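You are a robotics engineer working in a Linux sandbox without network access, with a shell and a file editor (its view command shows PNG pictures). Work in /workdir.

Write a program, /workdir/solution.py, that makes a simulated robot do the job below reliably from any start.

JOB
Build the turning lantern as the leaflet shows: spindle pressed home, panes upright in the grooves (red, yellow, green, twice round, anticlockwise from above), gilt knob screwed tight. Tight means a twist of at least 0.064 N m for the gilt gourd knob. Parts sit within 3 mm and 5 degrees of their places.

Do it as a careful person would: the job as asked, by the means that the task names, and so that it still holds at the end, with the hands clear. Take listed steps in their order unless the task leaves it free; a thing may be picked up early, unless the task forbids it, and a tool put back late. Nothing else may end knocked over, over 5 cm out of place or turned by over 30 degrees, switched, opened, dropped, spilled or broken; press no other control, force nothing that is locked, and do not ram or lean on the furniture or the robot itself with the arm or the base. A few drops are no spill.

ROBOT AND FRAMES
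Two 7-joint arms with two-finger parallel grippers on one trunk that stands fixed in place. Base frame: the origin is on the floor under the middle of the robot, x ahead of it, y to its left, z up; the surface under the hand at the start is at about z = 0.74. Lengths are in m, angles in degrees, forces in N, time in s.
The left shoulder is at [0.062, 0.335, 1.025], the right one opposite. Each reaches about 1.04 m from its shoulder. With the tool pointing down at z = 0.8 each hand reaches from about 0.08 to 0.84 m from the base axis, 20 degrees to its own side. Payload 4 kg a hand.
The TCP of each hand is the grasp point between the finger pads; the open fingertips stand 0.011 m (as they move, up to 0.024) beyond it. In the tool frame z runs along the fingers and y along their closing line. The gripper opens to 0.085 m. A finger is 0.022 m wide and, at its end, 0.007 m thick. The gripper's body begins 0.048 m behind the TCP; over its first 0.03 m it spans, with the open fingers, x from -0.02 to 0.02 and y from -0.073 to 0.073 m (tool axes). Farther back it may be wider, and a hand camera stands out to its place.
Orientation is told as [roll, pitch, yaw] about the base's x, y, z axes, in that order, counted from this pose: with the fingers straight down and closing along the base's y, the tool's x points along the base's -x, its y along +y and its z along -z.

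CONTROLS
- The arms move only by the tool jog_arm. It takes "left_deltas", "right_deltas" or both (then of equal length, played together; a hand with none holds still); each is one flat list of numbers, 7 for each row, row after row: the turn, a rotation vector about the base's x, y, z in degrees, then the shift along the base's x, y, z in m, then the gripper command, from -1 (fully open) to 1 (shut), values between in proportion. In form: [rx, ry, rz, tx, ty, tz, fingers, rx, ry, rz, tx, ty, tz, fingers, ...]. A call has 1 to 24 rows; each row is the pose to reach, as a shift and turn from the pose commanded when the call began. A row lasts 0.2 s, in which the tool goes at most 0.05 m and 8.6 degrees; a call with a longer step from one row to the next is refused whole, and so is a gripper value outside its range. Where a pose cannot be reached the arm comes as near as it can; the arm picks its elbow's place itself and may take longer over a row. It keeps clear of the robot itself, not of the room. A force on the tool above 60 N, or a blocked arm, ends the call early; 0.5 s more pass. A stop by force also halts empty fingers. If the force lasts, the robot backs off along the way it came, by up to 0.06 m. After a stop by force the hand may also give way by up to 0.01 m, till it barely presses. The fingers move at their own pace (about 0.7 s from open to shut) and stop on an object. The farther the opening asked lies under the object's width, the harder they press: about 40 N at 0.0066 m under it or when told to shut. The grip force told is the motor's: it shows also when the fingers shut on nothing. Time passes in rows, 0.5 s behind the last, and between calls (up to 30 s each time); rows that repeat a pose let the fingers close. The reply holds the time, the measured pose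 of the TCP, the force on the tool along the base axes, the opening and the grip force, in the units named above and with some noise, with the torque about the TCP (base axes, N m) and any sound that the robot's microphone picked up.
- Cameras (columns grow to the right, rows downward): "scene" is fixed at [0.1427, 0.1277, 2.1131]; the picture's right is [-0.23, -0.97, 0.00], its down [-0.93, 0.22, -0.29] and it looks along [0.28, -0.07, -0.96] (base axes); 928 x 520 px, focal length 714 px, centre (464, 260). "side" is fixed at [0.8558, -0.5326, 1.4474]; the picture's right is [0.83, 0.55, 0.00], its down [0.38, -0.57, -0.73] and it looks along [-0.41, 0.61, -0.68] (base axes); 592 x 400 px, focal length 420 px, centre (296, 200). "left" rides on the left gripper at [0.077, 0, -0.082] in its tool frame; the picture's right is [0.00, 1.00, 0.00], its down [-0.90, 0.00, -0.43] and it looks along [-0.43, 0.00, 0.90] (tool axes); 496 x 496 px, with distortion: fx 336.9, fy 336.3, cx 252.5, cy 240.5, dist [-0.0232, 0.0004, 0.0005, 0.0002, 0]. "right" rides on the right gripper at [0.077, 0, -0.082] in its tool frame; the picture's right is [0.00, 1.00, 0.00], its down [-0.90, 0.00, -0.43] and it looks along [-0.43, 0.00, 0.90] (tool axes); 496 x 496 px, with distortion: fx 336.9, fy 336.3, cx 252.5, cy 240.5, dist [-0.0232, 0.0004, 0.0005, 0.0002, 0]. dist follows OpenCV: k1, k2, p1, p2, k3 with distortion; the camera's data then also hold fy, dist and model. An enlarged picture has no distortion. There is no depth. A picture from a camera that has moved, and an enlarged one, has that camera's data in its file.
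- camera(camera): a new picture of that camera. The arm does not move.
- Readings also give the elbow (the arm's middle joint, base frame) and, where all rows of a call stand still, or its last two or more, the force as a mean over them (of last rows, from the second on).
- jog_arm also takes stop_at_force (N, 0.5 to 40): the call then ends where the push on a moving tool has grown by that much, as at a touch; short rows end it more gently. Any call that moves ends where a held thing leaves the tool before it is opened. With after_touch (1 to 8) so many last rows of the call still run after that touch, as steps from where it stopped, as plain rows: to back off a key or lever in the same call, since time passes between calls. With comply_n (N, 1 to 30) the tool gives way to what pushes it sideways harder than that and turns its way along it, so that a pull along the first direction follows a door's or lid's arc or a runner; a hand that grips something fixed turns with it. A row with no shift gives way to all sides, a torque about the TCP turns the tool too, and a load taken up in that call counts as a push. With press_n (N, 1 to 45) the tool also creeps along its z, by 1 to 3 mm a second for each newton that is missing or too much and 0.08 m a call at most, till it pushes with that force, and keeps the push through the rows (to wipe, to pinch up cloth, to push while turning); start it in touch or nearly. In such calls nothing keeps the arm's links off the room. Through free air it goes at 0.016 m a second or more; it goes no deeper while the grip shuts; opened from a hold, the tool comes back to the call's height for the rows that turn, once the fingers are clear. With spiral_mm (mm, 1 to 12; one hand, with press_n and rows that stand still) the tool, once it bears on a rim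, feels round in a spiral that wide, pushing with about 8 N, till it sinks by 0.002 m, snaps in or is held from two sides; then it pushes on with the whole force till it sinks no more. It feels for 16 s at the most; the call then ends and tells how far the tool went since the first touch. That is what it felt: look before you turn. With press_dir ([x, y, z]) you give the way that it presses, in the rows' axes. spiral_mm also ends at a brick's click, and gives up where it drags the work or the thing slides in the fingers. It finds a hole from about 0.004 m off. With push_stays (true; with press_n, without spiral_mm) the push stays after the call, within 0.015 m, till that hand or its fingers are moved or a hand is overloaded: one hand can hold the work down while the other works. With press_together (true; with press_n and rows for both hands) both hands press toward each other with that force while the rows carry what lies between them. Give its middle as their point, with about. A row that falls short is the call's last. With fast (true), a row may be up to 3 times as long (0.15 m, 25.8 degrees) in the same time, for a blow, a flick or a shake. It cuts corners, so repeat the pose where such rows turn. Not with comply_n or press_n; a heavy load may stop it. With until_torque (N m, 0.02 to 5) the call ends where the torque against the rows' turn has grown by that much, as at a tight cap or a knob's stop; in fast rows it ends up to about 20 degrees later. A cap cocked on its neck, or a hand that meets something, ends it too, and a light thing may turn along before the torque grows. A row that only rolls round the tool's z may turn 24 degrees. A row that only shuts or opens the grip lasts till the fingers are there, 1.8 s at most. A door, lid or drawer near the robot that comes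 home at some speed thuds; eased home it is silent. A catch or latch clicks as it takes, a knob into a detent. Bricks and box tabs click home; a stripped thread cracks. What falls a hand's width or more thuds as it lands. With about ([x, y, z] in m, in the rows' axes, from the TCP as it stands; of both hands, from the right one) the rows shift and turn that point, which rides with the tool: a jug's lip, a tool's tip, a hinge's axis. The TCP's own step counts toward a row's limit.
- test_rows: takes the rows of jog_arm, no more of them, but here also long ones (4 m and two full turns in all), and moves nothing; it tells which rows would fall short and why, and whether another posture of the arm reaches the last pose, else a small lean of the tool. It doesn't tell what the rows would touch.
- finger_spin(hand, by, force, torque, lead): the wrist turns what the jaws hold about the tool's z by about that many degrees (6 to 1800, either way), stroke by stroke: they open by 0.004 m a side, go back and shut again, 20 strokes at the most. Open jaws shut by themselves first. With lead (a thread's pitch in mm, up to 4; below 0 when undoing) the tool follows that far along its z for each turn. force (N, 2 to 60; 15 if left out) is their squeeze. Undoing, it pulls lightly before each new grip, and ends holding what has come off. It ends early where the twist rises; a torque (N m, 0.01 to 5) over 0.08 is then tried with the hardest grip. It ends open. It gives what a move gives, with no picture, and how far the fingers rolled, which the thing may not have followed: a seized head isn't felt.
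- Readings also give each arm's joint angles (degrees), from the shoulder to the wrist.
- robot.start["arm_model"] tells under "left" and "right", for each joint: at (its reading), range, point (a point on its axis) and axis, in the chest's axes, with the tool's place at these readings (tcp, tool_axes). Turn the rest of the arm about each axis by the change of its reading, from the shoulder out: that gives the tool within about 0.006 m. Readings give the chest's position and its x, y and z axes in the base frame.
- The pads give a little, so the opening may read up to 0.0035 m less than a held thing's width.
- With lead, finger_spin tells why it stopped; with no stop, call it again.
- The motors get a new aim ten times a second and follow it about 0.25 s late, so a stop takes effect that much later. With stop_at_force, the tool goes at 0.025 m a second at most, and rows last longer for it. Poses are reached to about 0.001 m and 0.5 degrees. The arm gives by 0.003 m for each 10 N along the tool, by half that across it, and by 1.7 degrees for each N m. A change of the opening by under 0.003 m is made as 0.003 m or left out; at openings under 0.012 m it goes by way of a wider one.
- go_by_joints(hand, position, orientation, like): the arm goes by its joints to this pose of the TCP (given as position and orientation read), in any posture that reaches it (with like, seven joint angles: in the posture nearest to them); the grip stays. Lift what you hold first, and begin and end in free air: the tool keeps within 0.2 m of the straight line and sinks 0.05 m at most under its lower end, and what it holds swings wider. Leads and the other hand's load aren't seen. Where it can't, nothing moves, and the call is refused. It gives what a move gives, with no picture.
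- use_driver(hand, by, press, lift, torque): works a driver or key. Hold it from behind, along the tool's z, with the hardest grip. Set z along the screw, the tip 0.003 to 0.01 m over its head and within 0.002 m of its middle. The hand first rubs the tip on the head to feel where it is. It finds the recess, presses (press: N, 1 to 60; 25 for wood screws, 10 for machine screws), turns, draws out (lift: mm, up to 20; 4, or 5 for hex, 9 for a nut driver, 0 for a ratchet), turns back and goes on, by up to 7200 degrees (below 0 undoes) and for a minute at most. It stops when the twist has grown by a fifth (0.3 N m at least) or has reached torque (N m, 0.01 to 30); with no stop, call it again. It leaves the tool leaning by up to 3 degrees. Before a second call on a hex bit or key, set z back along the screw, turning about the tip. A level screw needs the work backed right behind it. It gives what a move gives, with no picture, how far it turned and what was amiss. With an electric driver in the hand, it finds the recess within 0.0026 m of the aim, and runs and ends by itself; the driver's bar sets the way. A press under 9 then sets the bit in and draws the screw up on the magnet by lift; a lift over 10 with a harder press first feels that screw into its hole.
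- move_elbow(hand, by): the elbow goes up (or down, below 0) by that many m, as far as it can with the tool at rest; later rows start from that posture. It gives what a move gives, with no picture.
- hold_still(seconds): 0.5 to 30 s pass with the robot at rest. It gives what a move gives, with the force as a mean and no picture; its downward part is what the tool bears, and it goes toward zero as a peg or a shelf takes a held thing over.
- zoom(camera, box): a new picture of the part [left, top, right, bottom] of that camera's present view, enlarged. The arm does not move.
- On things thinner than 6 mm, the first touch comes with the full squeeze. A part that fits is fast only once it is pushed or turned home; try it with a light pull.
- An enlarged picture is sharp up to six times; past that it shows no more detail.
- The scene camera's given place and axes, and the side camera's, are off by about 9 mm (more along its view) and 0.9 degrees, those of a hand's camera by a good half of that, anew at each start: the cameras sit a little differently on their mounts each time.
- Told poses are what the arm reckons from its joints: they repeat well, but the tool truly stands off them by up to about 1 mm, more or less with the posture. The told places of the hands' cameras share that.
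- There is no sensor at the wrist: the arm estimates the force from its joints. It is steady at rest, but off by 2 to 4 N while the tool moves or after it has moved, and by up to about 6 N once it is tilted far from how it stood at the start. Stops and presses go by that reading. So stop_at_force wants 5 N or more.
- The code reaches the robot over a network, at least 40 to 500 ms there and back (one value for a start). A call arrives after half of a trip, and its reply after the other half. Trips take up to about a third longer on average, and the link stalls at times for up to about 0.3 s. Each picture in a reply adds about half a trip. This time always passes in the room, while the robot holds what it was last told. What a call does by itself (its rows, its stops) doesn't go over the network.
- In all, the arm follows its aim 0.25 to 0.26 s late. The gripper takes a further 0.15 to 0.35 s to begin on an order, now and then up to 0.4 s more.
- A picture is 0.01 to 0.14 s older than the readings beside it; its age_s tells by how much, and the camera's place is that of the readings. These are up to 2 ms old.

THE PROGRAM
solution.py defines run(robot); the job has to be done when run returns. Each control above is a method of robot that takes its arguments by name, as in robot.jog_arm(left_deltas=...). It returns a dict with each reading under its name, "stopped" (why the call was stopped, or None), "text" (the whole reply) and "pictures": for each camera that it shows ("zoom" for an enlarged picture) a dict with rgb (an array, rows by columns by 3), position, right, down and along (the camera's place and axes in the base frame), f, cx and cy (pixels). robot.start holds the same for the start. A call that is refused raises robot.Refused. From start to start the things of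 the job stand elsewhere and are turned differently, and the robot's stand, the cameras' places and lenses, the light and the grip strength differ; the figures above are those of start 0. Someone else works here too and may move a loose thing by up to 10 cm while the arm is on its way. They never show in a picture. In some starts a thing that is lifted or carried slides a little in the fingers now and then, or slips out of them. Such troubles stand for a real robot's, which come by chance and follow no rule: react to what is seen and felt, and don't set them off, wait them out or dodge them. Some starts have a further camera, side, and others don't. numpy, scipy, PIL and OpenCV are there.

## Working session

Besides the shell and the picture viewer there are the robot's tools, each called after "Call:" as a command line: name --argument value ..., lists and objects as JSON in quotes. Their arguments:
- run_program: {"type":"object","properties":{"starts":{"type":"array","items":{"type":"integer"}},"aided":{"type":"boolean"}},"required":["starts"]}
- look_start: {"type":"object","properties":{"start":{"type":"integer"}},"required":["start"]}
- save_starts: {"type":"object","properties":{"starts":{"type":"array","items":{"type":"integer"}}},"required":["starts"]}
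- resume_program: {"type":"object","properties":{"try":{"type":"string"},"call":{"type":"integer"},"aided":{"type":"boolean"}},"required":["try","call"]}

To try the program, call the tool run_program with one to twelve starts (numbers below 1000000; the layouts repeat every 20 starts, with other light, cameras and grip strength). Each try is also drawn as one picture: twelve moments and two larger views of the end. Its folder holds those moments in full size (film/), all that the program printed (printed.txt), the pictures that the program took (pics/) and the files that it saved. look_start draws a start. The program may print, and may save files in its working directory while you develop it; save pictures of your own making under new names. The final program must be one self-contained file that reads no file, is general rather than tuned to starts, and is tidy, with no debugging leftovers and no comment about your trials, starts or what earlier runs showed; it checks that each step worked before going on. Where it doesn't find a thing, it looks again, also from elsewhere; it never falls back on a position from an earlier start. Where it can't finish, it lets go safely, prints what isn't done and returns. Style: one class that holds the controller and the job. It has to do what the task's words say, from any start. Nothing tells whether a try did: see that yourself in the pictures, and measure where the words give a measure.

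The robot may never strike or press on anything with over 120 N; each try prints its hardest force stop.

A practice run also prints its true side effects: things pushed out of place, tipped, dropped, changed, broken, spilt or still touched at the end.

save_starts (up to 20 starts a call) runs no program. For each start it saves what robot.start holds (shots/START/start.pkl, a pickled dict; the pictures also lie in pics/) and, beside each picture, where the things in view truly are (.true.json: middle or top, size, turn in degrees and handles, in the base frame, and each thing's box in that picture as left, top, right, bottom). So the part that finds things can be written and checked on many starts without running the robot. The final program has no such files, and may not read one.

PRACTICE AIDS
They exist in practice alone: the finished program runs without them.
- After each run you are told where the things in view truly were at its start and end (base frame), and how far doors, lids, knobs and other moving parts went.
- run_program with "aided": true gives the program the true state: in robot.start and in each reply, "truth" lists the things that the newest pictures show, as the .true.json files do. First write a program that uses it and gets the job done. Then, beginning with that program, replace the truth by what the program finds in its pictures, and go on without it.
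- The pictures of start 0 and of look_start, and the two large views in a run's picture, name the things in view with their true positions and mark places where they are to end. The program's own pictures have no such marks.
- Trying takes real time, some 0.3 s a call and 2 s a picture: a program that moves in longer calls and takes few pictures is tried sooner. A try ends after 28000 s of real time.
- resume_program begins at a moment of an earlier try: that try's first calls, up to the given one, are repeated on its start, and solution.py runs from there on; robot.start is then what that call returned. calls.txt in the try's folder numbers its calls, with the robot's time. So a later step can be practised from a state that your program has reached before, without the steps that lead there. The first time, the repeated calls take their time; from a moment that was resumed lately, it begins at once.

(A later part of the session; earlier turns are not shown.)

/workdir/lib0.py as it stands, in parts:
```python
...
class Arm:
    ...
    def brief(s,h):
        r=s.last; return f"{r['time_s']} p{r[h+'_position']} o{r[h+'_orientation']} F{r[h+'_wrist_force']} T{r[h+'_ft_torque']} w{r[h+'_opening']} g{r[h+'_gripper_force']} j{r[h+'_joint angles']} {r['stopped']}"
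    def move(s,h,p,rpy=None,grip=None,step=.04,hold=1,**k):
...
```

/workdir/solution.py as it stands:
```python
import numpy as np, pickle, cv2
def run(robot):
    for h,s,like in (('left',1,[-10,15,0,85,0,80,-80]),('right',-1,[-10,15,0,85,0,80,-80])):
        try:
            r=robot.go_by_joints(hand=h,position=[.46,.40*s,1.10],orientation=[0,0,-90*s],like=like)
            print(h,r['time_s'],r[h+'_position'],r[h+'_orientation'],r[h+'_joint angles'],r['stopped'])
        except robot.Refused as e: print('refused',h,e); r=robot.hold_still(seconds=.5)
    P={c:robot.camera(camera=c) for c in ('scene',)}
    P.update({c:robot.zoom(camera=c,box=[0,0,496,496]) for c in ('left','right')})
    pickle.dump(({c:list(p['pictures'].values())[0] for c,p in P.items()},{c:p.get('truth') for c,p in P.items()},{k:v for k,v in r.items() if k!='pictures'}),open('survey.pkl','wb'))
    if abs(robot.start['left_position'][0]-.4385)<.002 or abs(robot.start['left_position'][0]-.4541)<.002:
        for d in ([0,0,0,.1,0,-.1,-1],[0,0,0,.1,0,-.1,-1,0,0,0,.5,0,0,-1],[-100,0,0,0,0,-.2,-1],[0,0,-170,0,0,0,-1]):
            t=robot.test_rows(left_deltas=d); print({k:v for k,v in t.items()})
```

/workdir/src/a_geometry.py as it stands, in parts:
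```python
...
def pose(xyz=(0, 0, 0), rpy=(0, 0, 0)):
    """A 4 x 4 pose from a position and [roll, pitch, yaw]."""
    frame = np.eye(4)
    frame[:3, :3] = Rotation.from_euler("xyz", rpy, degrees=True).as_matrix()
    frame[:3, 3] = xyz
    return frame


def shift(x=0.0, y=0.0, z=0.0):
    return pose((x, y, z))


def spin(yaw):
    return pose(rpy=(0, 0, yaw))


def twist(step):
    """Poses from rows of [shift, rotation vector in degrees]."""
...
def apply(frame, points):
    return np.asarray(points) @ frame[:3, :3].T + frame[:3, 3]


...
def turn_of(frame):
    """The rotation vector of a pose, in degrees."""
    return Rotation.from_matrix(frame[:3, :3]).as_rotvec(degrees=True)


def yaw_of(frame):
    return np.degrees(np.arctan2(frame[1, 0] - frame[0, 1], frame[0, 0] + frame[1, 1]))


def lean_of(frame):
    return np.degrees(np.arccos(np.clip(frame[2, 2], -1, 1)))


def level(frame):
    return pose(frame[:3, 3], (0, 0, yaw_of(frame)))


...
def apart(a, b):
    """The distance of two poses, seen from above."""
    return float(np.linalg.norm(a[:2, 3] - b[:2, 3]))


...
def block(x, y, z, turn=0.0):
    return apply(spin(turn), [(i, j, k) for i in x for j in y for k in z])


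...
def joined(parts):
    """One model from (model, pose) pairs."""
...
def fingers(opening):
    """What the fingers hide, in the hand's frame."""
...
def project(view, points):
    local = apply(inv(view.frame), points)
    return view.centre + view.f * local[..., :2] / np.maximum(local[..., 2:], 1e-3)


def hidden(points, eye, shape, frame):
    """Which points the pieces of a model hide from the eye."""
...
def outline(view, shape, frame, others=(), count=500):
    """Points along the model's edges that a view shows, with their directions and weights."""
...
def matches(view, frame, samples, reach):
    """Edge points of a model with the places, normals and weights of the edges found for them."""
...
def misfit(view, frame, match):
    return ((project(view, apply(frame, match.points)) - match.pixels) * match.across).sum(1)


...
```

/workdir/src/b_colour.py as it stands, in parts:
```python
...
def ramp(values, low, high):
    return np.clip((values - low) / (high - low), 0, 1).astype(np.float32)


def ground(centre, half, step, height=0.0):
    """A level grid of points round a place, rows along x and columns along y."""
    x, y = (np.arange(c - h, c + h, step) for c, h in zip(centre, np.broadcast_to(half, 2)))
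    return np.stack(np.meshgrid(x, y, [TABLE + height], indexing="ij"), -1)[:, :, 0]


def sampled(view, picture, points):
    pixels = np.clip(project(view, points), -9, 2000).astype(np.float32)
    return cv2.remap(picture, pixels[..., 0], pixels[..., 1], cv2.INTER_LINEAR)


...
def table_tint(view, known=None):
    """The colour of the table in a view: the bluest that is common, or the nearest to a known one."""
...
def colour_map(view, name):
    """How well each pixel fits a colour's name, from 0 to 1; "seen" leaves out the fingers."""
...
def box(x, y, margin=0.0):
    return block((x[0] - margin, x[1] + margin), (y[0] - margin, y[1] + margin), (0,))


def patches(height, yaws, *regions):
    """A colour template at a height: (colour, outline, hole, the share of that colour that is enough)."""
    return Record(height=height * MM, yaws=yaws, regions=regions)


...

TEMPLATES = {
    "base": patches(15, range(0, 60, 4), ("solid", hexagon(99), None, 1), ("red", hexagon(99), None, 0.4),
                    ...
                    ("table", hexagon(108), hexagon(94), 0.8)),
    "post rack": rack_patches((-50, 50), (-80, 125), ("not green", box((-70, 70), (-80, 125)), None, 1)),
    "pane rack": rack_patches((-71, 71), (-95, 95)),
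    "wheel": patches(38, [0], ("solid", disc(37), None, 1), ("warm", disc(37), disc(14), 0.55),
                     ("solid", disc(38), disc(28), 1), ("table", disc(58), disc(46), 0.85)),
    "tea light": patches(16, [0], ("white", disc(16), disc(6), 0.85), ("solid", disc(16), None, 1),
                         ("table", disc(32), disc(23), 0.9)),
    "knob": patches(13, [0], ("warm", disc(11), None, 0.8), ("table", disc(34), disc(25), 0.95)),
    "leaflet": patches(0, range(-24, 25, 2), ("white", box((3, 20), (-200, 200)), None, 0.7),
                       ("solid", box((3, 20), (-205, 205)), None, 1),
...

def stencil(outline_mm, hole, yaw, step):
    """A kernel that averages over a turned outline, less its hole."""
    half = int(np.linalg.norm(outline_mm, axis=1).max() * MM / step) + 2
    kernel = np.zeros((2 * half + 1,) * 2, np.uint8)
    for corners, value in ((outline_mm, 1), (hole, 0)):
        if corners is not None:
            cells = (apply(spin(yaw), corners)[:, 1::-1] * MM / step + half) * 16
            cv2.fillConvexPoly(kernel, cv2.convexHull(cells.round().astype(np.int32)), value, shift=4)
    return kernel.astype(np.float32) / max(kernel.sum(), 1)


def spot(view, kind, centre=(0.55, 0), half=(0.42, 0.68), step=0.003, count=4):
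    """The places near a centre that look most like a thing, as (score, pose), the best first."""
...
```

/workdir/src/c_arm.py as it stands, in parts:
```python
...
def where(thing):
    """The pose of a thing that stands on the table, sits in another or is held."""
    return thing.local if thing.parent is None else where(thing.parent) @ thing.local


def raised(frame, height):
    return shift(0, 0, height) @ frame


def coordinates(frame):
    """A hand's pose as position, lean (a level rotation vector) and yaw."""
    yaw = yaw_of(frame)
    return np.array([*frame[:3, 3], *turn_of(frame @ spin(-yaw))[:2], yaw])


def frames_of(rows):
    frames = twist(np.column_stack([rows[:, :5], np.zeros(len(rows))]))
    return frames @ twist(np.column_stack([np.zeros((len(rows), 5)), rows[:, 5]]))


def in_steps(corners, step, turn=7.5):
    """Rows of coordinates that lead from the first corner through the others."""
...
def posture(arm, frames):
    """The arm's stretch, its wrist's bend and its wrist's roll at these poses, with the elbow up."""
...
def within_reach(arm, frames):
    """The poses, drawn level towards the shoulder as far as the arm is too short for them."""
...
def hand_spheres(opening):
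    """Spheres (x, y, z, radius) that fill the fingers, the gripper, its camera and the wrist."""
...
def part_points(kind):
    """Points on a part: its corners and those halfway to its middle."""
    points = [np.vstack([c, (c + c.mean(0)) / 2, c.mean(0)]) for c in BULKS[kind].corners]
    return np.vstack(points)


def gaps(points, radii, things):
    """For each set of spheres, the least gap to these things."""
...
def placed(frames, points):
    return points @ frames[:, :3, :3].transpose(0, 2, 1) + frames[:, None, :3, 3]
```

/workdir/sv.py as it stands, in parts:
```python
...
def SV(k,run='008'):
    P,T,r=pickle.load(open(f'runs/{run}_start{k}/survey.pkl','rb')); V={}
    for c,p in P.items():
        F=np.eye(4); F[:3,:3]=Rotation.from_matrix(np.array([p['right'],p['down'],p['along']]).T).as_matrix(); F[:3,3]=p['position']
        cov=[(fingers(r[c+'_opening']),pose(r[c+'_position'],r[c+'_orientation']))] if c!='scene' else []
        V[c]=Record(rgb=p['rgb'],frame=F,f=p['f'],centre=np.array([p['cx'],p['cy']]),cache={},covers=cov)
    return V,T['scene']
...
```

```bash
cd /workdir; cat > src/d_class.py <<'E'


# ---------------------------------------------------------------- the controller and the job

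COLOURS = ("red", "yellow", "green")
LOOSE = ("leaflet", "base", "roof", "post rack", "pane rack", "wheel") + ("tea light",) * 3 + ("knob",)
# How high over its seat a part is held for a look, and how high it may first touch (mm).
HOVER = {"tea light": (32, 7), "spindle": (30, 14), "wheel": (68, 22), "post": (35, 21),
         "pane": (134, 112), "roof": (30, 15), "knob": (25, 11)}
SUPPORT = 0.4


class LanternBuilder:
    """Moves the arms, keeps track of the things on the table and builds the lantern."""

    def __init__(self, robot):
        self.robot = robot
        self.arms = [Record(name=name, side=side, shoulder=np.array([0.062, 0.335 * side, 1.025]),
                            mount=CAMERA, parent=None, grip=-1.0, held=None, tint=None,
                            park=pose((0.46, 0.40 * side, 1.10), (0, 0, -90 * side)))
                     for name, side in (("left", 1), ("right", -1))]
        self.things = [Record(kind=kind, parent=None, local=None, seat=None, wrong=[]) for kind in LOOSE]
        self.base, self.roof, self.knob = (self.all(kind)[0] for kind in ("base", "roof", "knob"))
        for kind, rack, slots in (("spindle", "post rack", [SPINDLE_SLOT]), ("post", "post rack", POST_SLOTS),
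                                  ("pane", "pane rack", PANE_SLOTS)):
            self.things += [Record(kind=kind, parent=self.all(rack)[0], local=slot, seat=None, wrong=[])
                            for slot in slots]
        self.table = None
        self.read(robot.start)

    def all(self, kind):
        return [thing for thing in self.things if thing.kind == kind]

    def standing(self, *but):
        """The things whose places are known and that no hand holds, but for some."""
        left_out = {id(thing) for thing in but} | {id(arm.held) for arm in self.arms}
        return [thing for thing in self.things if id(thing) not in left_out and thing.local is not None
                and (thing.parent is None or thing.parent.local is not None)]

    # ------------------------------------------------------------ moving

    def read(self, reply):
        for arm in self.arms:
            if arm.name + "_position" in reply:
                arm.local = pose(reply[arm.name + "_position"], reply[arm.name + "_orientation"])
                arm.opening = reply[arm.name + "_opening"]
                arm.joints = reply[arm.name + "_joint angles"]
                arm.force = np.array(reply[arm.name + "_wrist_force"])

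    def call(self, control, **arguments):
        try:
            reply = getattr(self.robot, control)(**arguments)
        except self.robot.Refused as refusal:
            raise RuntimeError(f"{control} was refused: {refusal}") from None
        self.read(reply)
        return reply

    def follow(self, arm, frames, **options):
        """Leads the hand through poses; tells whether it was stopped on the way."""
        for first in range(0, len(frames), 22):
            rows = [[*turn_of(frame @ inv(arm.local)), *(frame[:3, 3] - arm.local[:3, 3]), arm.grip]
                    for frame in frames[first:first + 22]]
            reply = self.call("jog_arm", **{arm.name + "_deltas": np.ravel(rows).tolist()}, **options)
            if arm.held is not None and not self.grips(arm, arm.held):
                self.lose(arm)
            if reply["stopped"]:
                return True
        return False

    def move(self, arm, *targets, step=0.04, turn=7.5, **options):
        """Goes straight from pose to pose; tells whether the hand was stopped."""
        corners = np.array([coordinates(frame) for frame in (arm.local, *targets)])
        corners[:, 5] = np.unwrap(corners[:, 5], period=360)
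        rows = in_steps(corners, step, turn)
        return self.follow(arm, frames_of(np.vstack([rows, rows[-1]])), **options)

    def set_opening(self, arm, opening):
        arm.grip = float(np.clip(1 - 2 * opening / 0.085, -1, 1))
        self.call("jog_arm", **{arm.name + "_deltas": [0, 0, 0, 0, 0, 0, arm.grip] * 2})

    @staticmethod
    def grips(arm, part):
        return -0.0025 < arm.opening - part.width < 0.0025

    @staticmethod
    def lose(arm):
        part, arm.held = arm.held, None
        part.parent, part.local, part.lost_at = None, None, where(part)
        raise RuntimeError(f"the {part.kind} slipped out of the fingers")

    def clearance(self, frames, opening, held=None, but=()):
        """For each pose, the least gap between the hand, with what it holds, and the things about."""
        spheres = hand_spheres(opening)
        above_table = (placed(frames, spheres[:, :3])[..., 2] - spheres[:, 3] - TABLE)[:, spheres[:, 3] > 0.01]
        if held is not None:
            points = apply(held.local, part_points(held.kind))
            spheres = np.vstack([spheres, np.column_stack([points, np.zeros(len(points))])])
        points = placed(frames, spheres[:, :3])
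        near = [thing for thing in self.standing(*but) if thing.kind == "leaflet"
                or np.linalg.norm(frames[:, :2, 3] - where(thing)[:2, 3], axis=1).min() < 0.35]
        return np.minimum(gaps(points, spheres[:, 3], near), above_table.min(1))

    def rate(self, arm, frames, opening, but=()):
        """How good each pose is for an arm: about 1 at best, far below 0 if it cannot be had."""
        frames = np.array(frames)
        stretch, bend, roll = posture(arm, frames)
        gap = self.clearance(frames, opening, but=but)
        score = (np.minimum(gap, 0.016) / 0.016 - 0.4 * ramp(stretch, 0.64, REACH)
                 - np.maximum(np.abs(roll) - 125, 0) ** 2 / 45 ** 2 - np.abs(roll + arm.side * arm.joints[6]) / 900)
        return score - 10 * (gap < 0.001) - 10 * ((stretch > REACH + 0.004) | (stretch < 0.27)
                                                  | (bend > 113) | (bend < 12))

    def travel(self, arm, target, opening=None):
        """Goes through free air: up, across and down, as low as clears everything."""
        for other in self.arms:
            if other is not arm and apart(other.local, other.park) > 0.02 and target is not arm.park:
                self.travel(other, other.park, None if other.held else 0.085)
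        start, goal = coordinates(arm.local), coordinates(target)
        bearings = [np.degrees(np.arctan2(*(row[:2] - arm.shoulder[:2])[::-1])) for row in (start, goal)]
        turn = posture(arm, target[None])[2][0] + arm.side * arm.joints[6] + bearings[1] - bearings[0]
        goal[5] += 360 * round((start[5] + turn - goal[5]) / 360)
        span = max(arm.opening, opening or 0)
        options = []
        for height in [0, *np.arange(max(start[2], goal[2]), 1.21, 0.015)]:
            over = [np.where(np.arange(6) == 2, max(height, row[2]), row) for row in (start, goal)]
            gap = self.clearance(within_reach(arm, frames_of(in_steps(over, 0.012, 10))), span, arm.held).min()
            options.append((min(gap, 0.018), -height, over))
            if gap >= 0.018:
                break
        over = max(options, key=lambda option: option[:2])[2]
        rows = [in_steps(leg, 0.045) for leg in ((start, over[0]), over, (over[1], goal))
                if np.abs(leg[1] - leg[0]).max() > 1e-4] or [goal[None]]
        rows = np.vstack([np.vstack([leg, leg[-1]]) for leg in rows] + [goal])
        if opening is not None:
            arm.grip = 1 - 2 * opening / 0.085
        frames = within_reach(arm, frames_of(rows))
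        if self.follow(arm, frames):
            raise RuntimeError(f"the {arm.name} arm was stopped on its way")
        miss = inv(frames[-1]) @ arm.local
        if np.linalg.norm(miss[:3, 3]) > 0.01 or np.linalg.norm(turn_of(miss)) > 4:
            raise RuntimeError(f"the {arm.name} arm fell short")

    # ------------------------------------------------------------ looking

    def look(self, arm, points=None, margin=0.0):
        """An enlarged picture of some points, or of all that the hand's camera sees."""
        frame = arm.local @ arm.mount
        low, size = np.zeros(2), 496
        if points is not None:
            points = np.reshape(points, (-1, 3))
            pixels = project(Record(frame=frame, f=337, centre=np.array([252.5, 240.5])), points)
            pad = 337 * margin / np.linalg.norm(points.mean(0) - frame[:3, 3]) + 6
            first, last = np.clip(pixels.min(0) - pad, 0, 496), np.clip(pixels.max(0) + pad, 0, 496)
            size = int(np.clip((last - first).max(), 84, 496))
            low = np.clip((first + last - size) / 2, 0, 496 - size)
        box_px = [int(low[0]), int(low[1]), int(low[0]) + size, int(low[1]) + size]
        picture = self.call("zoom", camera=arm.name, box=box_px)["pictures"]["zoom"]
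        view = Record(rgb=picture["rgb"], frame=frame, f=picture["f"], hand=arm.local, cache={},
                      centre=np.array([picture["cx"], picture["cy"]]), covers=[(fingers(arm.opening), arm.local)])
        view.tint = table_tint(view, arm.tint)
        if arm.tint is None:
            arm.tint = view.tint
        return view

    def look_at(self, arm, *things, margin=0.01):
        return self.look(arm, np.vstack([apply(where(thing), np.vstack(BULKS[thing.kind].corners))
                                         for thing in things]), margin)

    def overview(self):
        """A picture from the scene camera."""
        picture = self.call("camera", camera="scene")["pictures"]["scene"]
        frame = pose(picture["position"])
        frame[:3, :3] = Rotation.from_matrix(np.transpose([picture[k] for k in ("right", "down", "along")])).as_matrix()
        view = Record(rgb=picture["rgb"], frame=frame, f=picture["f"], cache={}, covers=[],
                      centre=np.array([picture["cx"], picture["cy"]]))
        view.tint = table_tint(view)
        return view

    def measure(self, views, thing, spread, guess=None, axes=None, shape=None):
        """Fits a thing's model to views, with what stands about it as cover."""
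        guess = where(thing) if guess is None else guess
        about = self.standing(thing) + [arm.held for arm in self.arms if arm.held not in (None, thing)]
        others = [(SHAPES[other.kind], where(other)) for other in about
                  if apart(where(other), guess) < 0.2 and other.kind != "leaflet"
                  and (shape is None or other.parent is not thing)]
        return fit(views, shape or SHAPES[thing.kind], guess, spread, axes, others)

    @staticmethod
    def put(thing, frame):
        """Notes where a thing is."""
        thing.local = frame if thing.parent is None else inv(where(thing.parent)) @ frame

    def survey(self, exact=()):
        """Finds the things on the table roughly, with both arms out of the way."""
        for arm in self.arms:
            self.travel(arm, arm.park, None if arm.held else 0.085)
        scene = self.overview()
        if any(thing is self.base for thing in exact):
            score, seen = spot(scene, "base", where(self.base)[:2, 3], 0.17, count=1)[0]
            if score > 0.5 and apart(seen, where(self.base)) < 0.04:
                scene.frame[:2, 3] += where(self.base)[:2, 3] - seen[:2, 3]
        self.table = table_outline(scene)
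        wanted = [thing for thing in self.things if thing.kind in LOOSE and thing.parent is None
                  and not any(thing is known for known in exact)]
        views = [scene] + [self.look(arm) for arm in self.arms]
        sightings = [(score, frame, kind) for kind in {thing.kind for thing in wanted} for view in views
                     for score, frame in spot(view, kind, step=0.003 if kind in GRASPS else 0.005, count=5)]
        self.assign(wanted, sightings, 0.66)
        for arm, x, y in [(arm, x, y) for x, y in ((0.33, 0.2), (0.56, 0.2), (0.5, 0.52)) for arm in self.arms]:
            missing = [thing for thing in wanted if thing.local is None]
            if missing:
                self.travel(arm, pose((x, y * arm.side, 1.1), (0, 0, -50 * arm.side)), 0.085)
                view = self.look(arm)
                sightings += [(score, frame, kind) for kind in {thing.kind for thing in missing}
                              for score, frame in spot(view, kind, count=5)]
                self.assign(wanted, sightings, 0.66)
        self.assign(wanted, sightings, 0.45)

    def assign(self, wanted, sightings, least):
        """Gives things the best sightings that do not lie in other things."""
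        for thing in wanted:
            thing.local = None
        for score, frame, kind in sorted(sightings, key=lambda item: -item[0]):
            thing = next((thing for thing in wanted if thing.kind == kind and thing.local is None), None)
            if thing is None or score < least or any(apart(frame, place) < 0.02 for place in thing.wrong):
                continue
            points = apply(frame, TEMPLATES[kind].regions[0][1] * (0.6 * MM, 0.6 * MM, 0) + (0, 0, 0.01))
            points = np.vstack([points, points.mean(0)])
            if gaps(points[None], 0, self.standing())[0] > 0:
                thing.local = frame

    def find_base(self, view, spread):
        """Fits the base to a view without knowing how it is turned."""
        guess = spot(view, "base", where(self.base)[:2, 3], 0.22, 0.002, 1)[0][1]
        return max((self.measure([view], self.base, spread, guess @ spin(yaw)) for yaw in (0, 60)),
                   key=lambda found: found.support)

    def calibrate(self, arm):
        """Finds how the hand's camera sits on its mount, from views of the base."""
        stands = ((-110, 0.0, 0.19), (-110, 0.07, 0.25), (-30, -0.05, 0.19), (40, 0.0, 0.26), (110, 0.04, 0.19))
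        shots = []
        for roll, aside, height in stands[::-arm.side]:
            centre = where(self.base)[:3, 3]
            bearing = np.degrees(np.arctan2(*(centre - arm.shoulder)[1::-1]))
            hand = pose(centre, (0, 0, bearing + 180 + roll)) @ shift(0, aside, height)
            while self.clearance(within_reach(arm, hand[None]), arm.opening)[0] < 0.03 and hand[2, 3] < 1.1:
                hand = shift(-0.01, 0, 0.01) @ hand
            self.travel(arm, hand)
            view = self.look_at(arm, self.base, margin=0.03)
            found = self.find_base(view, (6, 6, 9, 0.7, 0.7, 3))
            if found.support > SUPPORT:
                self.put(self.base, level(shift(0, 0, TABLE - found.pose[2, 3]) @ found.pose))
                shots.append((view, found.pose))
        return self.solve_mount(arm, shots) if len(shots) >= 4 else False

    def solve_mount(self, arm, shots):
        """The mount and the base's place that explain all views; tells whether they agree."""
        base, pairs = where(self.base), []
        for view, frame in shots:
            frame = frame @ spin(120 * round((yaw_of(base) - yaw_of(frame)) / 120))
            pairs.append((view, matches(view, frame, outline(view, SHAPES["base"], frame), 2.0)))

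        def unpack(values):
            return (CAMERA @ twist(values[:6] * (MM, MM, MM, 1, 1, 1)),
                    base @ twist([values[6] * MM, values[7] * MM, 0, 0, 0, values[8]]))

        def errors(values):
            mount, frame = unpack(values)
            for view, _ in pairs:
                view.frame = view.hand @ mount
            return [misfit(view, frame, match) * np.sqrt(match.weight) for view, match in pairs]

        values = np.zeros(9)
        for scale in (10, 1):
            values = least_squares(lambda v: np.concatenate(errors(v)), values, loss="soft_l1", f_scale=scale).x
        if max(np.percentile(np.abs(error), 70) for error in errors(values)) > 1.0:
            return False
        arm.mount, self.base.local = unpack(values)
        return True

    def locate_rack(self, arm, rack):
        """Measures a rack with what stands in it."""
        frame = where(rack)
        bearing = np.degrees(np.arctan2(*(frame[:3, 3] - arm.shoulder)[1::-1]))
        stands = [pose(frame[:3, 3], (0, 0, bearing + yaw)) @ shift(0.02, 0, 0.27) for yaw in range(60, 301, 30)]
        stands = within_reach(arm, np.array(stands))
        self.travel(arm, stands[self.rate(arm, stands, 0.085).argmax()], 0.085)
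        view = self.look_at(arm, rack, *[part for part in self.things if part.parent is rack], margin=0.03)
        shape = joined([(SHAPES[rack.kind], np.eye(4))]
                       + [(SHAPES[part.kind], part.local) for part in self.things if part.parent is rack])
        guesses = [frame] + [seen for _, seen in spot(view, rack.kind, frame[:2, 3], 0.22, count=1)]
        found = max((self.measure([view], rack, (18, 18, 0, 0, 0, 6), guess, shape=shape) for guess in guesses),
                    key=lambda result: result.support)
        if found.support < 0.25:
            raise RuntimeError(f"the {rack.kind} is not where it was seen")
        rack.local, rack.exact = found.pose, True

    def locate(self, arm, part):
        """Measures a part under the hand; tells whether it is there."""
        frame = where(part)
        if part.parent is not None:
            view = self.look_at(arm, part, margin=0.008)
            spread = {"spindle": (5, 5, 0, 1, 1, 0), "post": (5, 5, 0, 1, 1, 2), "pane": (4, 4, 0, 3, 0.3, 2)}
            found = self.measure([view], part, spread[part.kind])
            if part.kind == "pane":
                part.colour = pane_colour(view, found.pose)
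        else:
            view = self.look_at(arm, part, margin=0.025)
            found = self.recognise(view, part, frame, 0.06)
            if found.support < SUPPORT:
                found = self.recognise(self.look(arm), part, frame, 0.16)
        if found.support < SUPPORT:
            return False
        if part.parent is not None:
            part.parent.local = shift(*(found.pose - frame)[:2, 3] * 0.7) @ part.parent.local
            found.pose = level(found.pose)
        self.put(part, found.pose)
        return True

    def recognise(self, view, part, frame, within):
        """The best fit of a loose part near a place, in any way that it may rest."""
        results = [Record(support=0.0)]
        for name, resting, spread in RESTING[part.kind]:
            size = np.linalg.norm(TEMPLATES[name].regions[-1][1], axis=1).max() * MM
            seen = [place for score, place in spot(view, name, frame[:2, 3], within + size, 0.0015, 2)
                    if score > 0.4 and apart(place, frame) < within * 1.4]
            results += [self.measure([view], part, spread, place @ resting, place) for place in seen]
        return max(results, key=lambda found: found.support - (found.support and apart(found.pose, frame)))

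    def inspect(self, arm, part, views):
        """Measures how a part sits in the fingers."""
        turns = part.kind in ("post", "pane", "roof")
        for spread in ((2, 0.7, 3, 0.7, 2, turns), (7, 1, 12, 1, 12, 3 * turns)):
            found = self.measure(views, part, spread, axes=arm.local @ shift(0, 0, -0.012))
            if found.support > SUPPORT + 0.1:
                break
        if found.support < SUPPORT - 0.1:
            raise RuntimeError(f"the {part.kind} is not seen in the fingers")
        self.put(part, found.pose)

    # ------------------------------------------------------------ taking and placing

    def take(self, arm, part, hands, width, opening):
        """Takes a part with the best of some hand poses, which are given in its frame."""
        for _ in range(4):
            frames = np.array([where(part) @ hand for hand in hands])
            top = apply(where(part), np.vstack(BULKS[part.kind].corners))[:, 2].max()
            lifts = top + 0.036 - frames[:, 2, 3]
            scores = self.rate(arm, frames, opening, but=[part])
            best = scores.argmax()
            if scores[best] < -5:
                raise RuntimeError(f"the {part.kind} cannot be reached")
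            self.travel(arm, raised(frames[best], lifts[best]), opening)
            if not self.locate(arm, part):
                part.wrong.append(where(part))
                raise RuntimeError(f"the {part.kind} is not where it was seen")
            grip = min(hands, key=lambda hand: np.linalg.norm(turn_of(where(part) @ hand @ inv(frames[best]))))
            target = where(part) @ grip
            if apart(target, frames[best]) > 0.015 or self.rate(arm, [target], opening, but=[part])[0] < -5:
                continue
            over = within_reach(arm, raised(target, lifts[best] - 0.006)[None])[0]
            self.move(arm, over)
            if not self.move(arm, target, step=0.005, stop_at_force=9):
                self.set_opening(arm, width - 0.008)
                part.width = width
                if self.grips(arm, part):
                    part.home = Record(parent=part.parent, pose=where(part))
                    arm.held, part.parent, part.local, part.width = part, arm, inv(grip), arm.opening
                    return
                self.set_opening(arm, opening)
            self.move(arm, over)
        raise RuntimeError(f"the {part.kind} could not be gripped")

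    def lift(self, arm):
        """Lifts what was just taken straight out of its rack or off the table."""
        self.move(arm, raised(arm.local, 0.024), step=0.008)

    def release(self, arm, parent, lift):
        """Lets go of what the hand holds and rises."""
        part, frame = arm.held, where(arm.held)
        arm.held, part.parent = None, parent
        self.put(part, frame)
        self.set_opening(arm, part.width + 0.012)
        self.move(arm, within_reach(arm, raised(arm.local, lift)[None])[0], step=0.015)

    def free_seats(self, part):
        """The numbers of the seats that a part may go to."""
        taken = [other.seat for other in self.all(part.kind)]
        return [k for k in range(len(SEATS[part.kind])) if k not in taken
                and (part.kind != "pane" or getattr(part, "colour", None) in (None, COLOURS[k % 3]))]

    def best_seat(self, arm, part, hand):
        """The score, number and turn of the seat that suits a hand best; hand is in the part's frame."""
        options = [(k, turn) for k in self.free_seats(part) for turn in GRASPS[part.kind].turns]
        if not options:
            raise RuntimeError(f"no seat is left for the {part.kind}")
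        frames = [where(self.base) @ SEATS[part.kind][k] @ spin(turn) @ hand for k, turn in options]
        scores = self.rate(arm, frames, GRASPS[part.kind].width + 0.012, but=[part] + [self.roof] * (part is self.knob))
        return scores.max(), *options[scores.argmax()]

    def fetch(self, part):
        """Takes a part with the arm and the grip that suit both its place and its seat."""
        plan, choices = GRASPS[part.kind], []
        for arm in self.arms:
            for hand in plan.hands:
                hands = [spin(turn) @ hand for turn in plan.turns]
                score = self.rate(arm, [where(part) @ h for h in hands], plan.opening, but=[part]).max()
                choices.append((score + self.best_seat(arm, part, hand)[0] + 2 * arm.side * where(part)[1, 3],
                                arm, hands))
        _, arm, hands = max(choices, key=lambda choice: choice[0])
        if part.parent is not None and not getattr(part.parent, "exact", False):
            self.locate_rack(arm, part.parent)
        self.take(arm, part, hands, plan.width, plan.opening)
        self.lift(arm)
        return arm

    def sight(self, arm, part, seat):
        """Measures the held part and what it goes into; gives the pose that the part is to take."""
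        wide = self.look_at(arm, self.base, part)
        found = self.measure([wide], self.base, (4, 4, 0, 0, 0, 2))
        if found.support < SUPPORT - 0.1:
            wide = self.look(arm)
            found = self.find_base(wide, (6, 6, 0, 0, 0, 4))
            if found.support < SUPPORT - 0.1:
                raise RuntimeError("the base is not where it was seen")
            found.pose = found.pose @ spin(120 * round((yaw_of(where(self.base)) - yaw_of(found.pose)) / 120))
        self.put(self.base, found.pose)
        target = found.pose @ seat
        if part.kind == "pane":
            posts = sorted(self.all("post"), key=lambda post: apart(where(post), target))[:2]
            tops = [apply(where(post), [(0, 0, 0.125), (0, 0, 0.145)]) for post in posts]
            close = self.look(arm, np.vstack(tops + [apply(where(part), block((-0.032, 0.032), (0,), (0,)))]), 0.014)
            for post in posts:
                seen = self.measure([close, wide], post, (0.3, 0.3, 0, 1.5, 1.5, 1.5), axes=where(post) @ shift(0, 0, 0.01))
                if seen.support > SUPPORT - 0.1:
                    self.put(post, seen.pose)
        elif part.kind == "post":
            close = self.look(arm, [where(part)[:3, 3], apply(target, (0, 0, 0.02))], 0.022)
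        else:
            close = self.look_at(arm, part, margin=0.012)
        self.inspect(arm, part, [close, wide] if part.kind != "post" else [wide, close])
        if part is self.knob:
            seen = self.measure([wide, close], self.roof, (2, 2, 1, 0.5, 0.5, 1))
            if seen.support > SUPPORT - 0.1:
                self.put(self.roof, seen.pose)
                target = pose(apply(seen.pose, (0, 0, 0.044)), (0, 0, yaw_of(target)))
        return target

    def lower(self, arm, part, target, heights, step, force):
        """Lowers the held part over its seat, with the hand's turn as it is; tells whether it was stopped."""
        foot = where(part)[:3, 3]
        return self.move(arm, *[shift(*(target[:3, 3] + height * UP - foot)) @ arm.local for height in heights],
                         step=step, stop_at_force=force)

    def insert(self, arm, part):
        """Brings the held part to a free seat and sets it in."""
        hover, entry = (value * MM for value in HOVER[part.kind])
        _, number, turn = self.best_seat(arm, part, inv(part.local))
        seat = SEATS[part.kind][number] @ spin(turn)
        for attempt in range(4):
            for _ in range(3):
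                stand = raised(where(self.base) @ seat @ inv(part.local), hover)
                self.travel(arm, stand) if attempt == 0 else self.move(arm, stand)
                target = self.sight(arm, part, seat)
                offset = inv(raised(target, hover)) @ where(part)
                if np.linalg.norm(offset[:3, 3]) < 0.01 and np.linalg.norm(turn_of(offset)) < 4:
                    break
            if part.kind == "pane":
                done = self.slide_pane(arm, part, target, attempt)
            else:
                self.move(arm, raised(target @ inv(part.local), entry + 0.005), step=0.015)
                done = {"spindle": self.press_spindle, "knob": self.screw_knob}.get(part.kind, self.set_down)(
                    arm, part, target, entry)
            if done:
                part.seat = number
                self.release(arm, self.base, 0.045)
                return
            self.move(arm, raised(arm.local, target[2, 3] + hover - where(part)[2, 3]), step=0.015)
        raise RuntimeError(f"the {part.kind} does not go in")

    def set_down(self, arm, part, target, entry):
        self.lower(arm, part, target, (entry + 0.002, -0.0003), 0.002, 7)
        return where(part)[2, 3] - target[2, 3] < 0.002

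    def press_spindle(self, arm, part, target, entry):
        self.lower(arm, part, target, (entry + 0.002, 0), 0.002, 7)
        if where(part)[2, 3] - target[2, 3] > entry - 0.003:
            return False
        self.call("jog_arm", **{arm.name + "_deltas": [0, 0, 0, 0, 0, 0, arm.grip] * 12}, press_n=45)
        return where(part)[2, 3] - target[2, 3] < 0.002

    def slide_pane(self, arm, part, target, attempt):
        """Sets a pane between the tops of its two posts and slides it down."""
        posts = sorted(self.all("post"), key=lambda post: apart(where(post), target))[:2]
        tops = [apply(inv(target) @ where(post), (0, 0, 0.13)) for post in posts]
        middle = (tops[0] + tops[1]) / 2
        line = (tops[0] - tops[1]) * np.sign(tops[0][0] - tops[1][0])
        mouth = target @ pose((middle[0], middle[1], 0), (0, 0, np.degrees(np.arctan2(line[1], line[0]))))
        self.move(arm, raised(mouth @ inv(part.local), 0.118), step=0.015)
        if self.lower(arm, part, mouth, (0.115, 0.104), 0.0012, 6):
            return False
        self.move(arm, raised(target @ inv(part.local), 0.05), target @ inv(part.local), step=0.005, stop_at_force=10)
        return where(part)[2, 3] - target[2, 3] < 0.003

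    def screw_knob(self, arm, part, target, entry):
        self.lower(arm, part, target, (entry + 0.002, 0), 0.001, 6)
        arm.held = None
        reply = self.call("finger_spin", hand=arm.name, by=1800, force=15, torque=0.09, lead=1.0)
        arm.held = part
        return True

    def seated(self, arm, part):
        """Tells by a look whether a part sits in its seat."""
        seat = where(self.base) @ SEATS[part.kind][part.seat]
        turns = part.kind in ("post", "pane", "roof")
        guess = seat @ spin(yaw_of(inv(seat) @ where(part)))
        found = self.measure([self.look_at(arm, part)], part, (1.5, 1.5, 4, 2, 2, 2 * turns), guess)
        offset = inv(guess) @ found.pose
        self.put(part, guess if found.support < SUPPORT else guess @ twist(found.step * (1, 1, 0, 1, 1, 1)))
        return found.support > SUPPORT - 0.1 and np.linalg.norm(offset[:3, 3]) < 0.003 and lean_of(offset) < 4.5

    def install(self, part):
        arm = self.fetch(part)
        self.insert(arm, part)
        if not self.seated(arm, part):
            print("not seated", part.kind)

    # ------------------------------------------------------------ the job

    def prepare(self):
        """Parks the arms, finds the things and calibrates the hands' cameras."""
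        for arm in self.arms:
            self.call("go_by_joints", hand=arm.name, position=arm.park[:3, 3].tolist(),
                      orientation=[0, 0, -90 * arm.side], like=[-10, 15, 0, 85, 0, 80, -80])
        self.survey()
        for arm in self.arms:
            if not any(self.calibrate(arm) for _ in range(3)):
                raise RuntimeError(f"the {arm.name} camera could not be calibrated")
        self.survey(exact=[self.base])

    def build(self):
        self.prepare()
        for kind in ("tea light", "spindle", "wheel", "post", "pane", "roof"):
            for part in self.all(kind):
                self.install(part)


def run(robot):
    LanternBuilder(robot).build()
E
cat >> src/b_colour.py <<'E'


def table_outline(view):
    """The corners of the table's top, as far as a view shows it."""
    points = ground((0.55, 0), (0.45, 0.7), 0.005)
    top = cv2.morphologyEx((sampled(view, colour_map(view, "table"), points) > 0.6).astype(np.uint8),
                           cv2.MORPH_OPEN, np.ones((7, 7), np.uint8))
    _, labels, sizes, _ = cv2.connectedComponentsWithStats(top)
    if len(sizes) < 2:
        return None
    return ConvexHull(points[labels == 1 + sizes[1:, cv2.CC_STAT_AREA].argmax()][:, :2]).equations


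def pane_colour(view, frame):
    """The colour of a pane, from the edges of its frame that a view shows."""
    rim = [(x, 0, 108) for x in range(-30, 31, 2)] + [(x, 0, z) for x in (-32, 32) for z in range(30, 107, 2)]
    points = apply(frame, np.array(rim) * MM)
    points = points[~hidden(points, view.frame[:3, 3], SHAPES["pane"], frame)]
    votes = [sampled(view, colour_map(view, name), points[None]).mean() for name in ("red", "warm", "green")]
    return ("red", "yellow", "green")[int(np.argmax(votes))]
E
python3 - <<'E'
s=open('/workdir/src/b_colour.py').read()
s=s.replace('''    "leaflet": patches(''','''    "lying knob": patches(13, range(0, 360, 12), ("warm", box((-9, 4), (-11, 11)), None, 0.9),
                          ("warm", box((4, 22), (-5, 5)), None, 0.9),
                          ("table", box((-22, 36), (-22, 22)), PEAR, 0.95)),
    "leaflet": patches(''')
s=s.replace('''TEMPLATES = {''','''PEAR = np.vstack([box((-11, 6), (-16, 16)), box((17,) * 2, (-11, 11)), box((30,) * 2, (-2, 2))])
TEMPLATES = {''')
s=s.replace('''

def stencil''','''
# The ways a part may rest: its template, its pose in the template's frame, and how far off that may be.
RESTING = {
    "tea light": [("tea light", np.eye(4), (5, 5, 0, 0, 0, 0))],
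    "wheel": [("wheel", np.eye(4), (9, 9, 0, 0, 0, 0))],
    "roof": [("roof", np.eye(4), (6, 6, 0, 0, 0, 4))],
    "knob": [("lying knob", pose((-9 * MM, 0, 13.1 * MM), (0, 90, 0)), (5, 5, 0, 0, 0, 15)),
             ("knob", np.eye(4), (6, 6, 0, 0, 0, 0))],
}


def stencil''')
s=s.replace('''("not green", box((-70, 70), (-80, 125)), None, 1))''','''*[("not green", box((-70, 70), (-80, 125)), None, 1)] * 2)''')
open('/workdir/src/b_colour.py','w').write(s)
E
cat > src/z_dev.py <<'E'


# ================================================================ DEV ONLY
import pickle, time, traceback, os
def show(T): return '['+' '.join(f'{v:.1f}' for v in T[:3,3]*1000)+'|'+' '.join(f'{v:.1f}' for v in Rotation.from_matrix(T[:3,:3]).as_euler('xyz',degrees=True))+']'
def draw(view,items):
    im=view.rgb[...,::-1].copy()
    for shape,frame,others in items:
        s=outline(view,shape,frame,others,250)
        if len(s[0])<3: continue
        m=matches(view,frame,s,2.0); px=project(view,apply(frame,s[0]))
        for p,w,o in zip(px,m.weight/s[2],m.offset):
            cv2.circle(im,(int(round(p[0]*16)),int(round(p[1]*16))),16,(0,255,0) if w>.4 and abs(o)<1.2 else (255,0,255),-1,cv2.LINE_AA,4)
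    return im
class Dev(LanternBuilder):
    n=0; nf=0; t=0; depth=0
    def log(s,*a): print(f'{s.n:4d} {s.t:6.1f}',*a)
    def call(s,control,**k):
        r=super().call(control,**k); s.n+=1; s.t=r.get('time_s',s.t)
        if control in('zoom','camera'): return r
        arm=s.arms[0] if 'left_deltas' in k or k.get('hand')=='left' else s.arms[1]
        o={a:b for a,b in k.items() if 'deltas' not in a and a!='hand'}; rows=len(k.get(arm.name+'_deltas',[]))//7
        s.log(' ',control[:3],arm.name[0],rows,o if control!='go_by_joints' and o else '',show(arm.local),'w%.1f'%(arm.opening*1000),'F',arm.force.tolist(),'j3 %d j7 %d'%(arm.joints[2],arm.joints[6]),('STOP '+str(r['stopped'])) if r['stopped'] else '')
        extra={a:b for a,b in r.items() if not a.startswith(('left_','right_','chest')) and a not in('text','stopped','time_s','pictures','truth')}
        if extra: s.log('    ',extra)
        return r
    def measure(s,views,thing,spread,guess=None,axes=None,shape=None):
        t=time.process_time(); f=super().measure(views,thing,spread,guess,axes,shape); s.nf+=1
        held=any(a.held is thing for a in s.arms)
        s.log('  fit#%d'%s.nf,thing.kind,'HELD '+show(inv(views[0].hand)@f.pose) if held else show(f.pose),'step',(f.step*(1e3,1e3,1e3,1,1,1)).round(1).tolist(),'sup %.2f n%d t%.1f'%(f.support,f.shown,time.process_time()-t))
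        others=[(SHAPES[o.kind],where(o)) for o in s.things if o is not thing and o.local is not None and (o.parent is None or o.parent.local is not None) and (shape is None or o.parent is not thing) and apart(where(o),f.pose)<.2]
        for i,v in enumerate(views): cv2.imwrite(f'fit{s.nf:03d}{"abc"[i]}.jpg',draw(v,[(shape or SHAPES[thing.kind],f.pose,others)]))
        return f
    def survey(s,*a,**k):
        super().survey(*a,**k); s.log('SURVEY',*[f'{t.kind} {show(where(t)) if t.local is not None else None};' for t in s.things if t.parent is None])
    def solve_mount(s,arm,shots):
        ok=super().solve_mount(arm,shots); s.log('MOUNT',arm.name,ok,show(inv(CAMERA)@arm.mount),show(s.base.local)); return ok
    def seated(s,arm,part):
        ok=super().seated(arm,part); s.log('SEATED' if ok else 'NOT-SEATED',part.kind,part.seat); return ok
    def install(s,part):
        s.log('INSTALL',part.kind); s.save(); return super().install(part)
    def save(s):
        robot,s.robot=s.robot,None; pickle.dump({k:v for k,v in s.__dict__.items()},open(f'state{s.n:04d}.pkl','wb')); s.robot=robot
def run(robot):
    b=Dev(robot)
    try:
        DEV_MAIN(b)
    except Exception:
        traceback.print_exc(file=__import__('sys').stdout)
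    print('\n'*0+'.'*1500)
def DEV_MAIN(b): b.build()
E
cat > mk.sh <<'E'
#!/bin/sh
# mk.sh [extra.py] : dev build;  mk.sh final : clean build
cd /workdir
if [ "$1" = final ]; then cat src/[a-d]_*.py > solution.py; else cat src/[a-d]_*.py src/z_dev.py $1 > solution.py; fi
python3 -c "import ast;ast.parse(open('solution.py').read())" && wc -l solution.py
E
chmod +x mk.sh; sed -i "s/print('\\\\n'\*0+'.'\*1500)/print(' '*3000)/" src/z_dev.py; tail -4 src/z_dev.py; ./mk.sh
```

```text
    except Exception:
        traceback.print_exc(file=__import__('sys').stdout)
    print(' '*3000)
def DEV_MAIN(b): b.build()
1300 solution.py
```

Call:
run_program --starts '[0]'

```text
start 0: the program ran to its end; ended at 180 s after 81 calls; force stops 0; side effects: none; picture: runs/009_start0/film.png
truly, at the start (base frame, m): lantern base middle [0.482, 0.007, 0.758], turned -93.0 degrees; battery tea light middle [0.292, -0.008, 0.757], turned -157.0 degrees; battery tea light middle [0.408, 0.17, 0.757], turned 96.0 degrees; battery tea light middle [0.311, 0.118, 0.757], turned 123.0 degrees; paper carp wheel middle [0.397, -0.214, 0.768], turned 144.0 degrees; grooved lantern post middle [0.584, 0.356, 0.818], turned -90.0 degrees; grooved lantern post middle [0.583, 0.301, 0.818], turned -90.0 degrees; grooved lantern post middle [0.583, 0.246, 0.818], turned -90.0 degrees; grooved lantern post middle [0.644, 0.356, 0.818], turned -90.0 degrees; grooved lantern post middle [0.643, 0.301, 0.818], turned -90.0 degrees; grooved lantern post middle [0.643, 0.246, 0.818], turned -90.0 degrees; red lantern pane middle [0.52, -0.246, 0.798], turned -68.0 degrees; yellow lantern pane middle [0.556, -0.335, 0.798], turned -68.0 degrees; green lantern pane middle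 [0.571, -0.225, 0.798], turned -68.0 degrees; red lantern pane middle [0.607, -0.314, 0.798], turned -68.0 degrees; yellow lantern pane middle [0.622, -0.205, 0.798], turned -68.0 degrees
truly, at the end (base frame, m): lantern base middle [0.482, 0.007, 0.758], turned -93.0 degrees; battery tea light middle [0.469, 0.033, 0.772], turned 170.0 degrees; battery tea light middle [0.466, -0.018, 0.772], turned 95.0 degrees; battery tea light middle [0.513, 0.005, 0.772], turned 44.0 degrees; paper carp wheel middle [0.397, -0.214, 0.768], turned 144.0 degrees; grooved lantern post middle [0.584, 0.356, 0.818], turned -90.0 degrees; grooved lantern post middle [0.583, 0.301, 0.818], turned -90.0 degrees; grooved lantern post middle [0.583, 0.246, 0.818], turned -90.0 degrees; grooved lantern post middle [0.644, 0.356, 0.818], turned -90.0 degrees; grooved lantern post middle [0.643, 0.301, 0.818], turned -90.0 degrees; grooved lantern post middle [0.643, 0.246, 0.818], turned -90.0 degrees; red lantern pane middle [0.52, -0.246, 0.798], turned -68.0 degrees; yellow lantern pane middle [0.556, -0.335, 0.798], turned -68.0 degrees; green lantern pane middle [0.571, -0.225, 0.798], turned -68.0 degrees; red lantern pane middle [0.607, -0.314, 0.798], turned -68.0 degrees; yellow lantern pane middle [0.622, -0.205, 0.798], turned -68.0 degrees
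```

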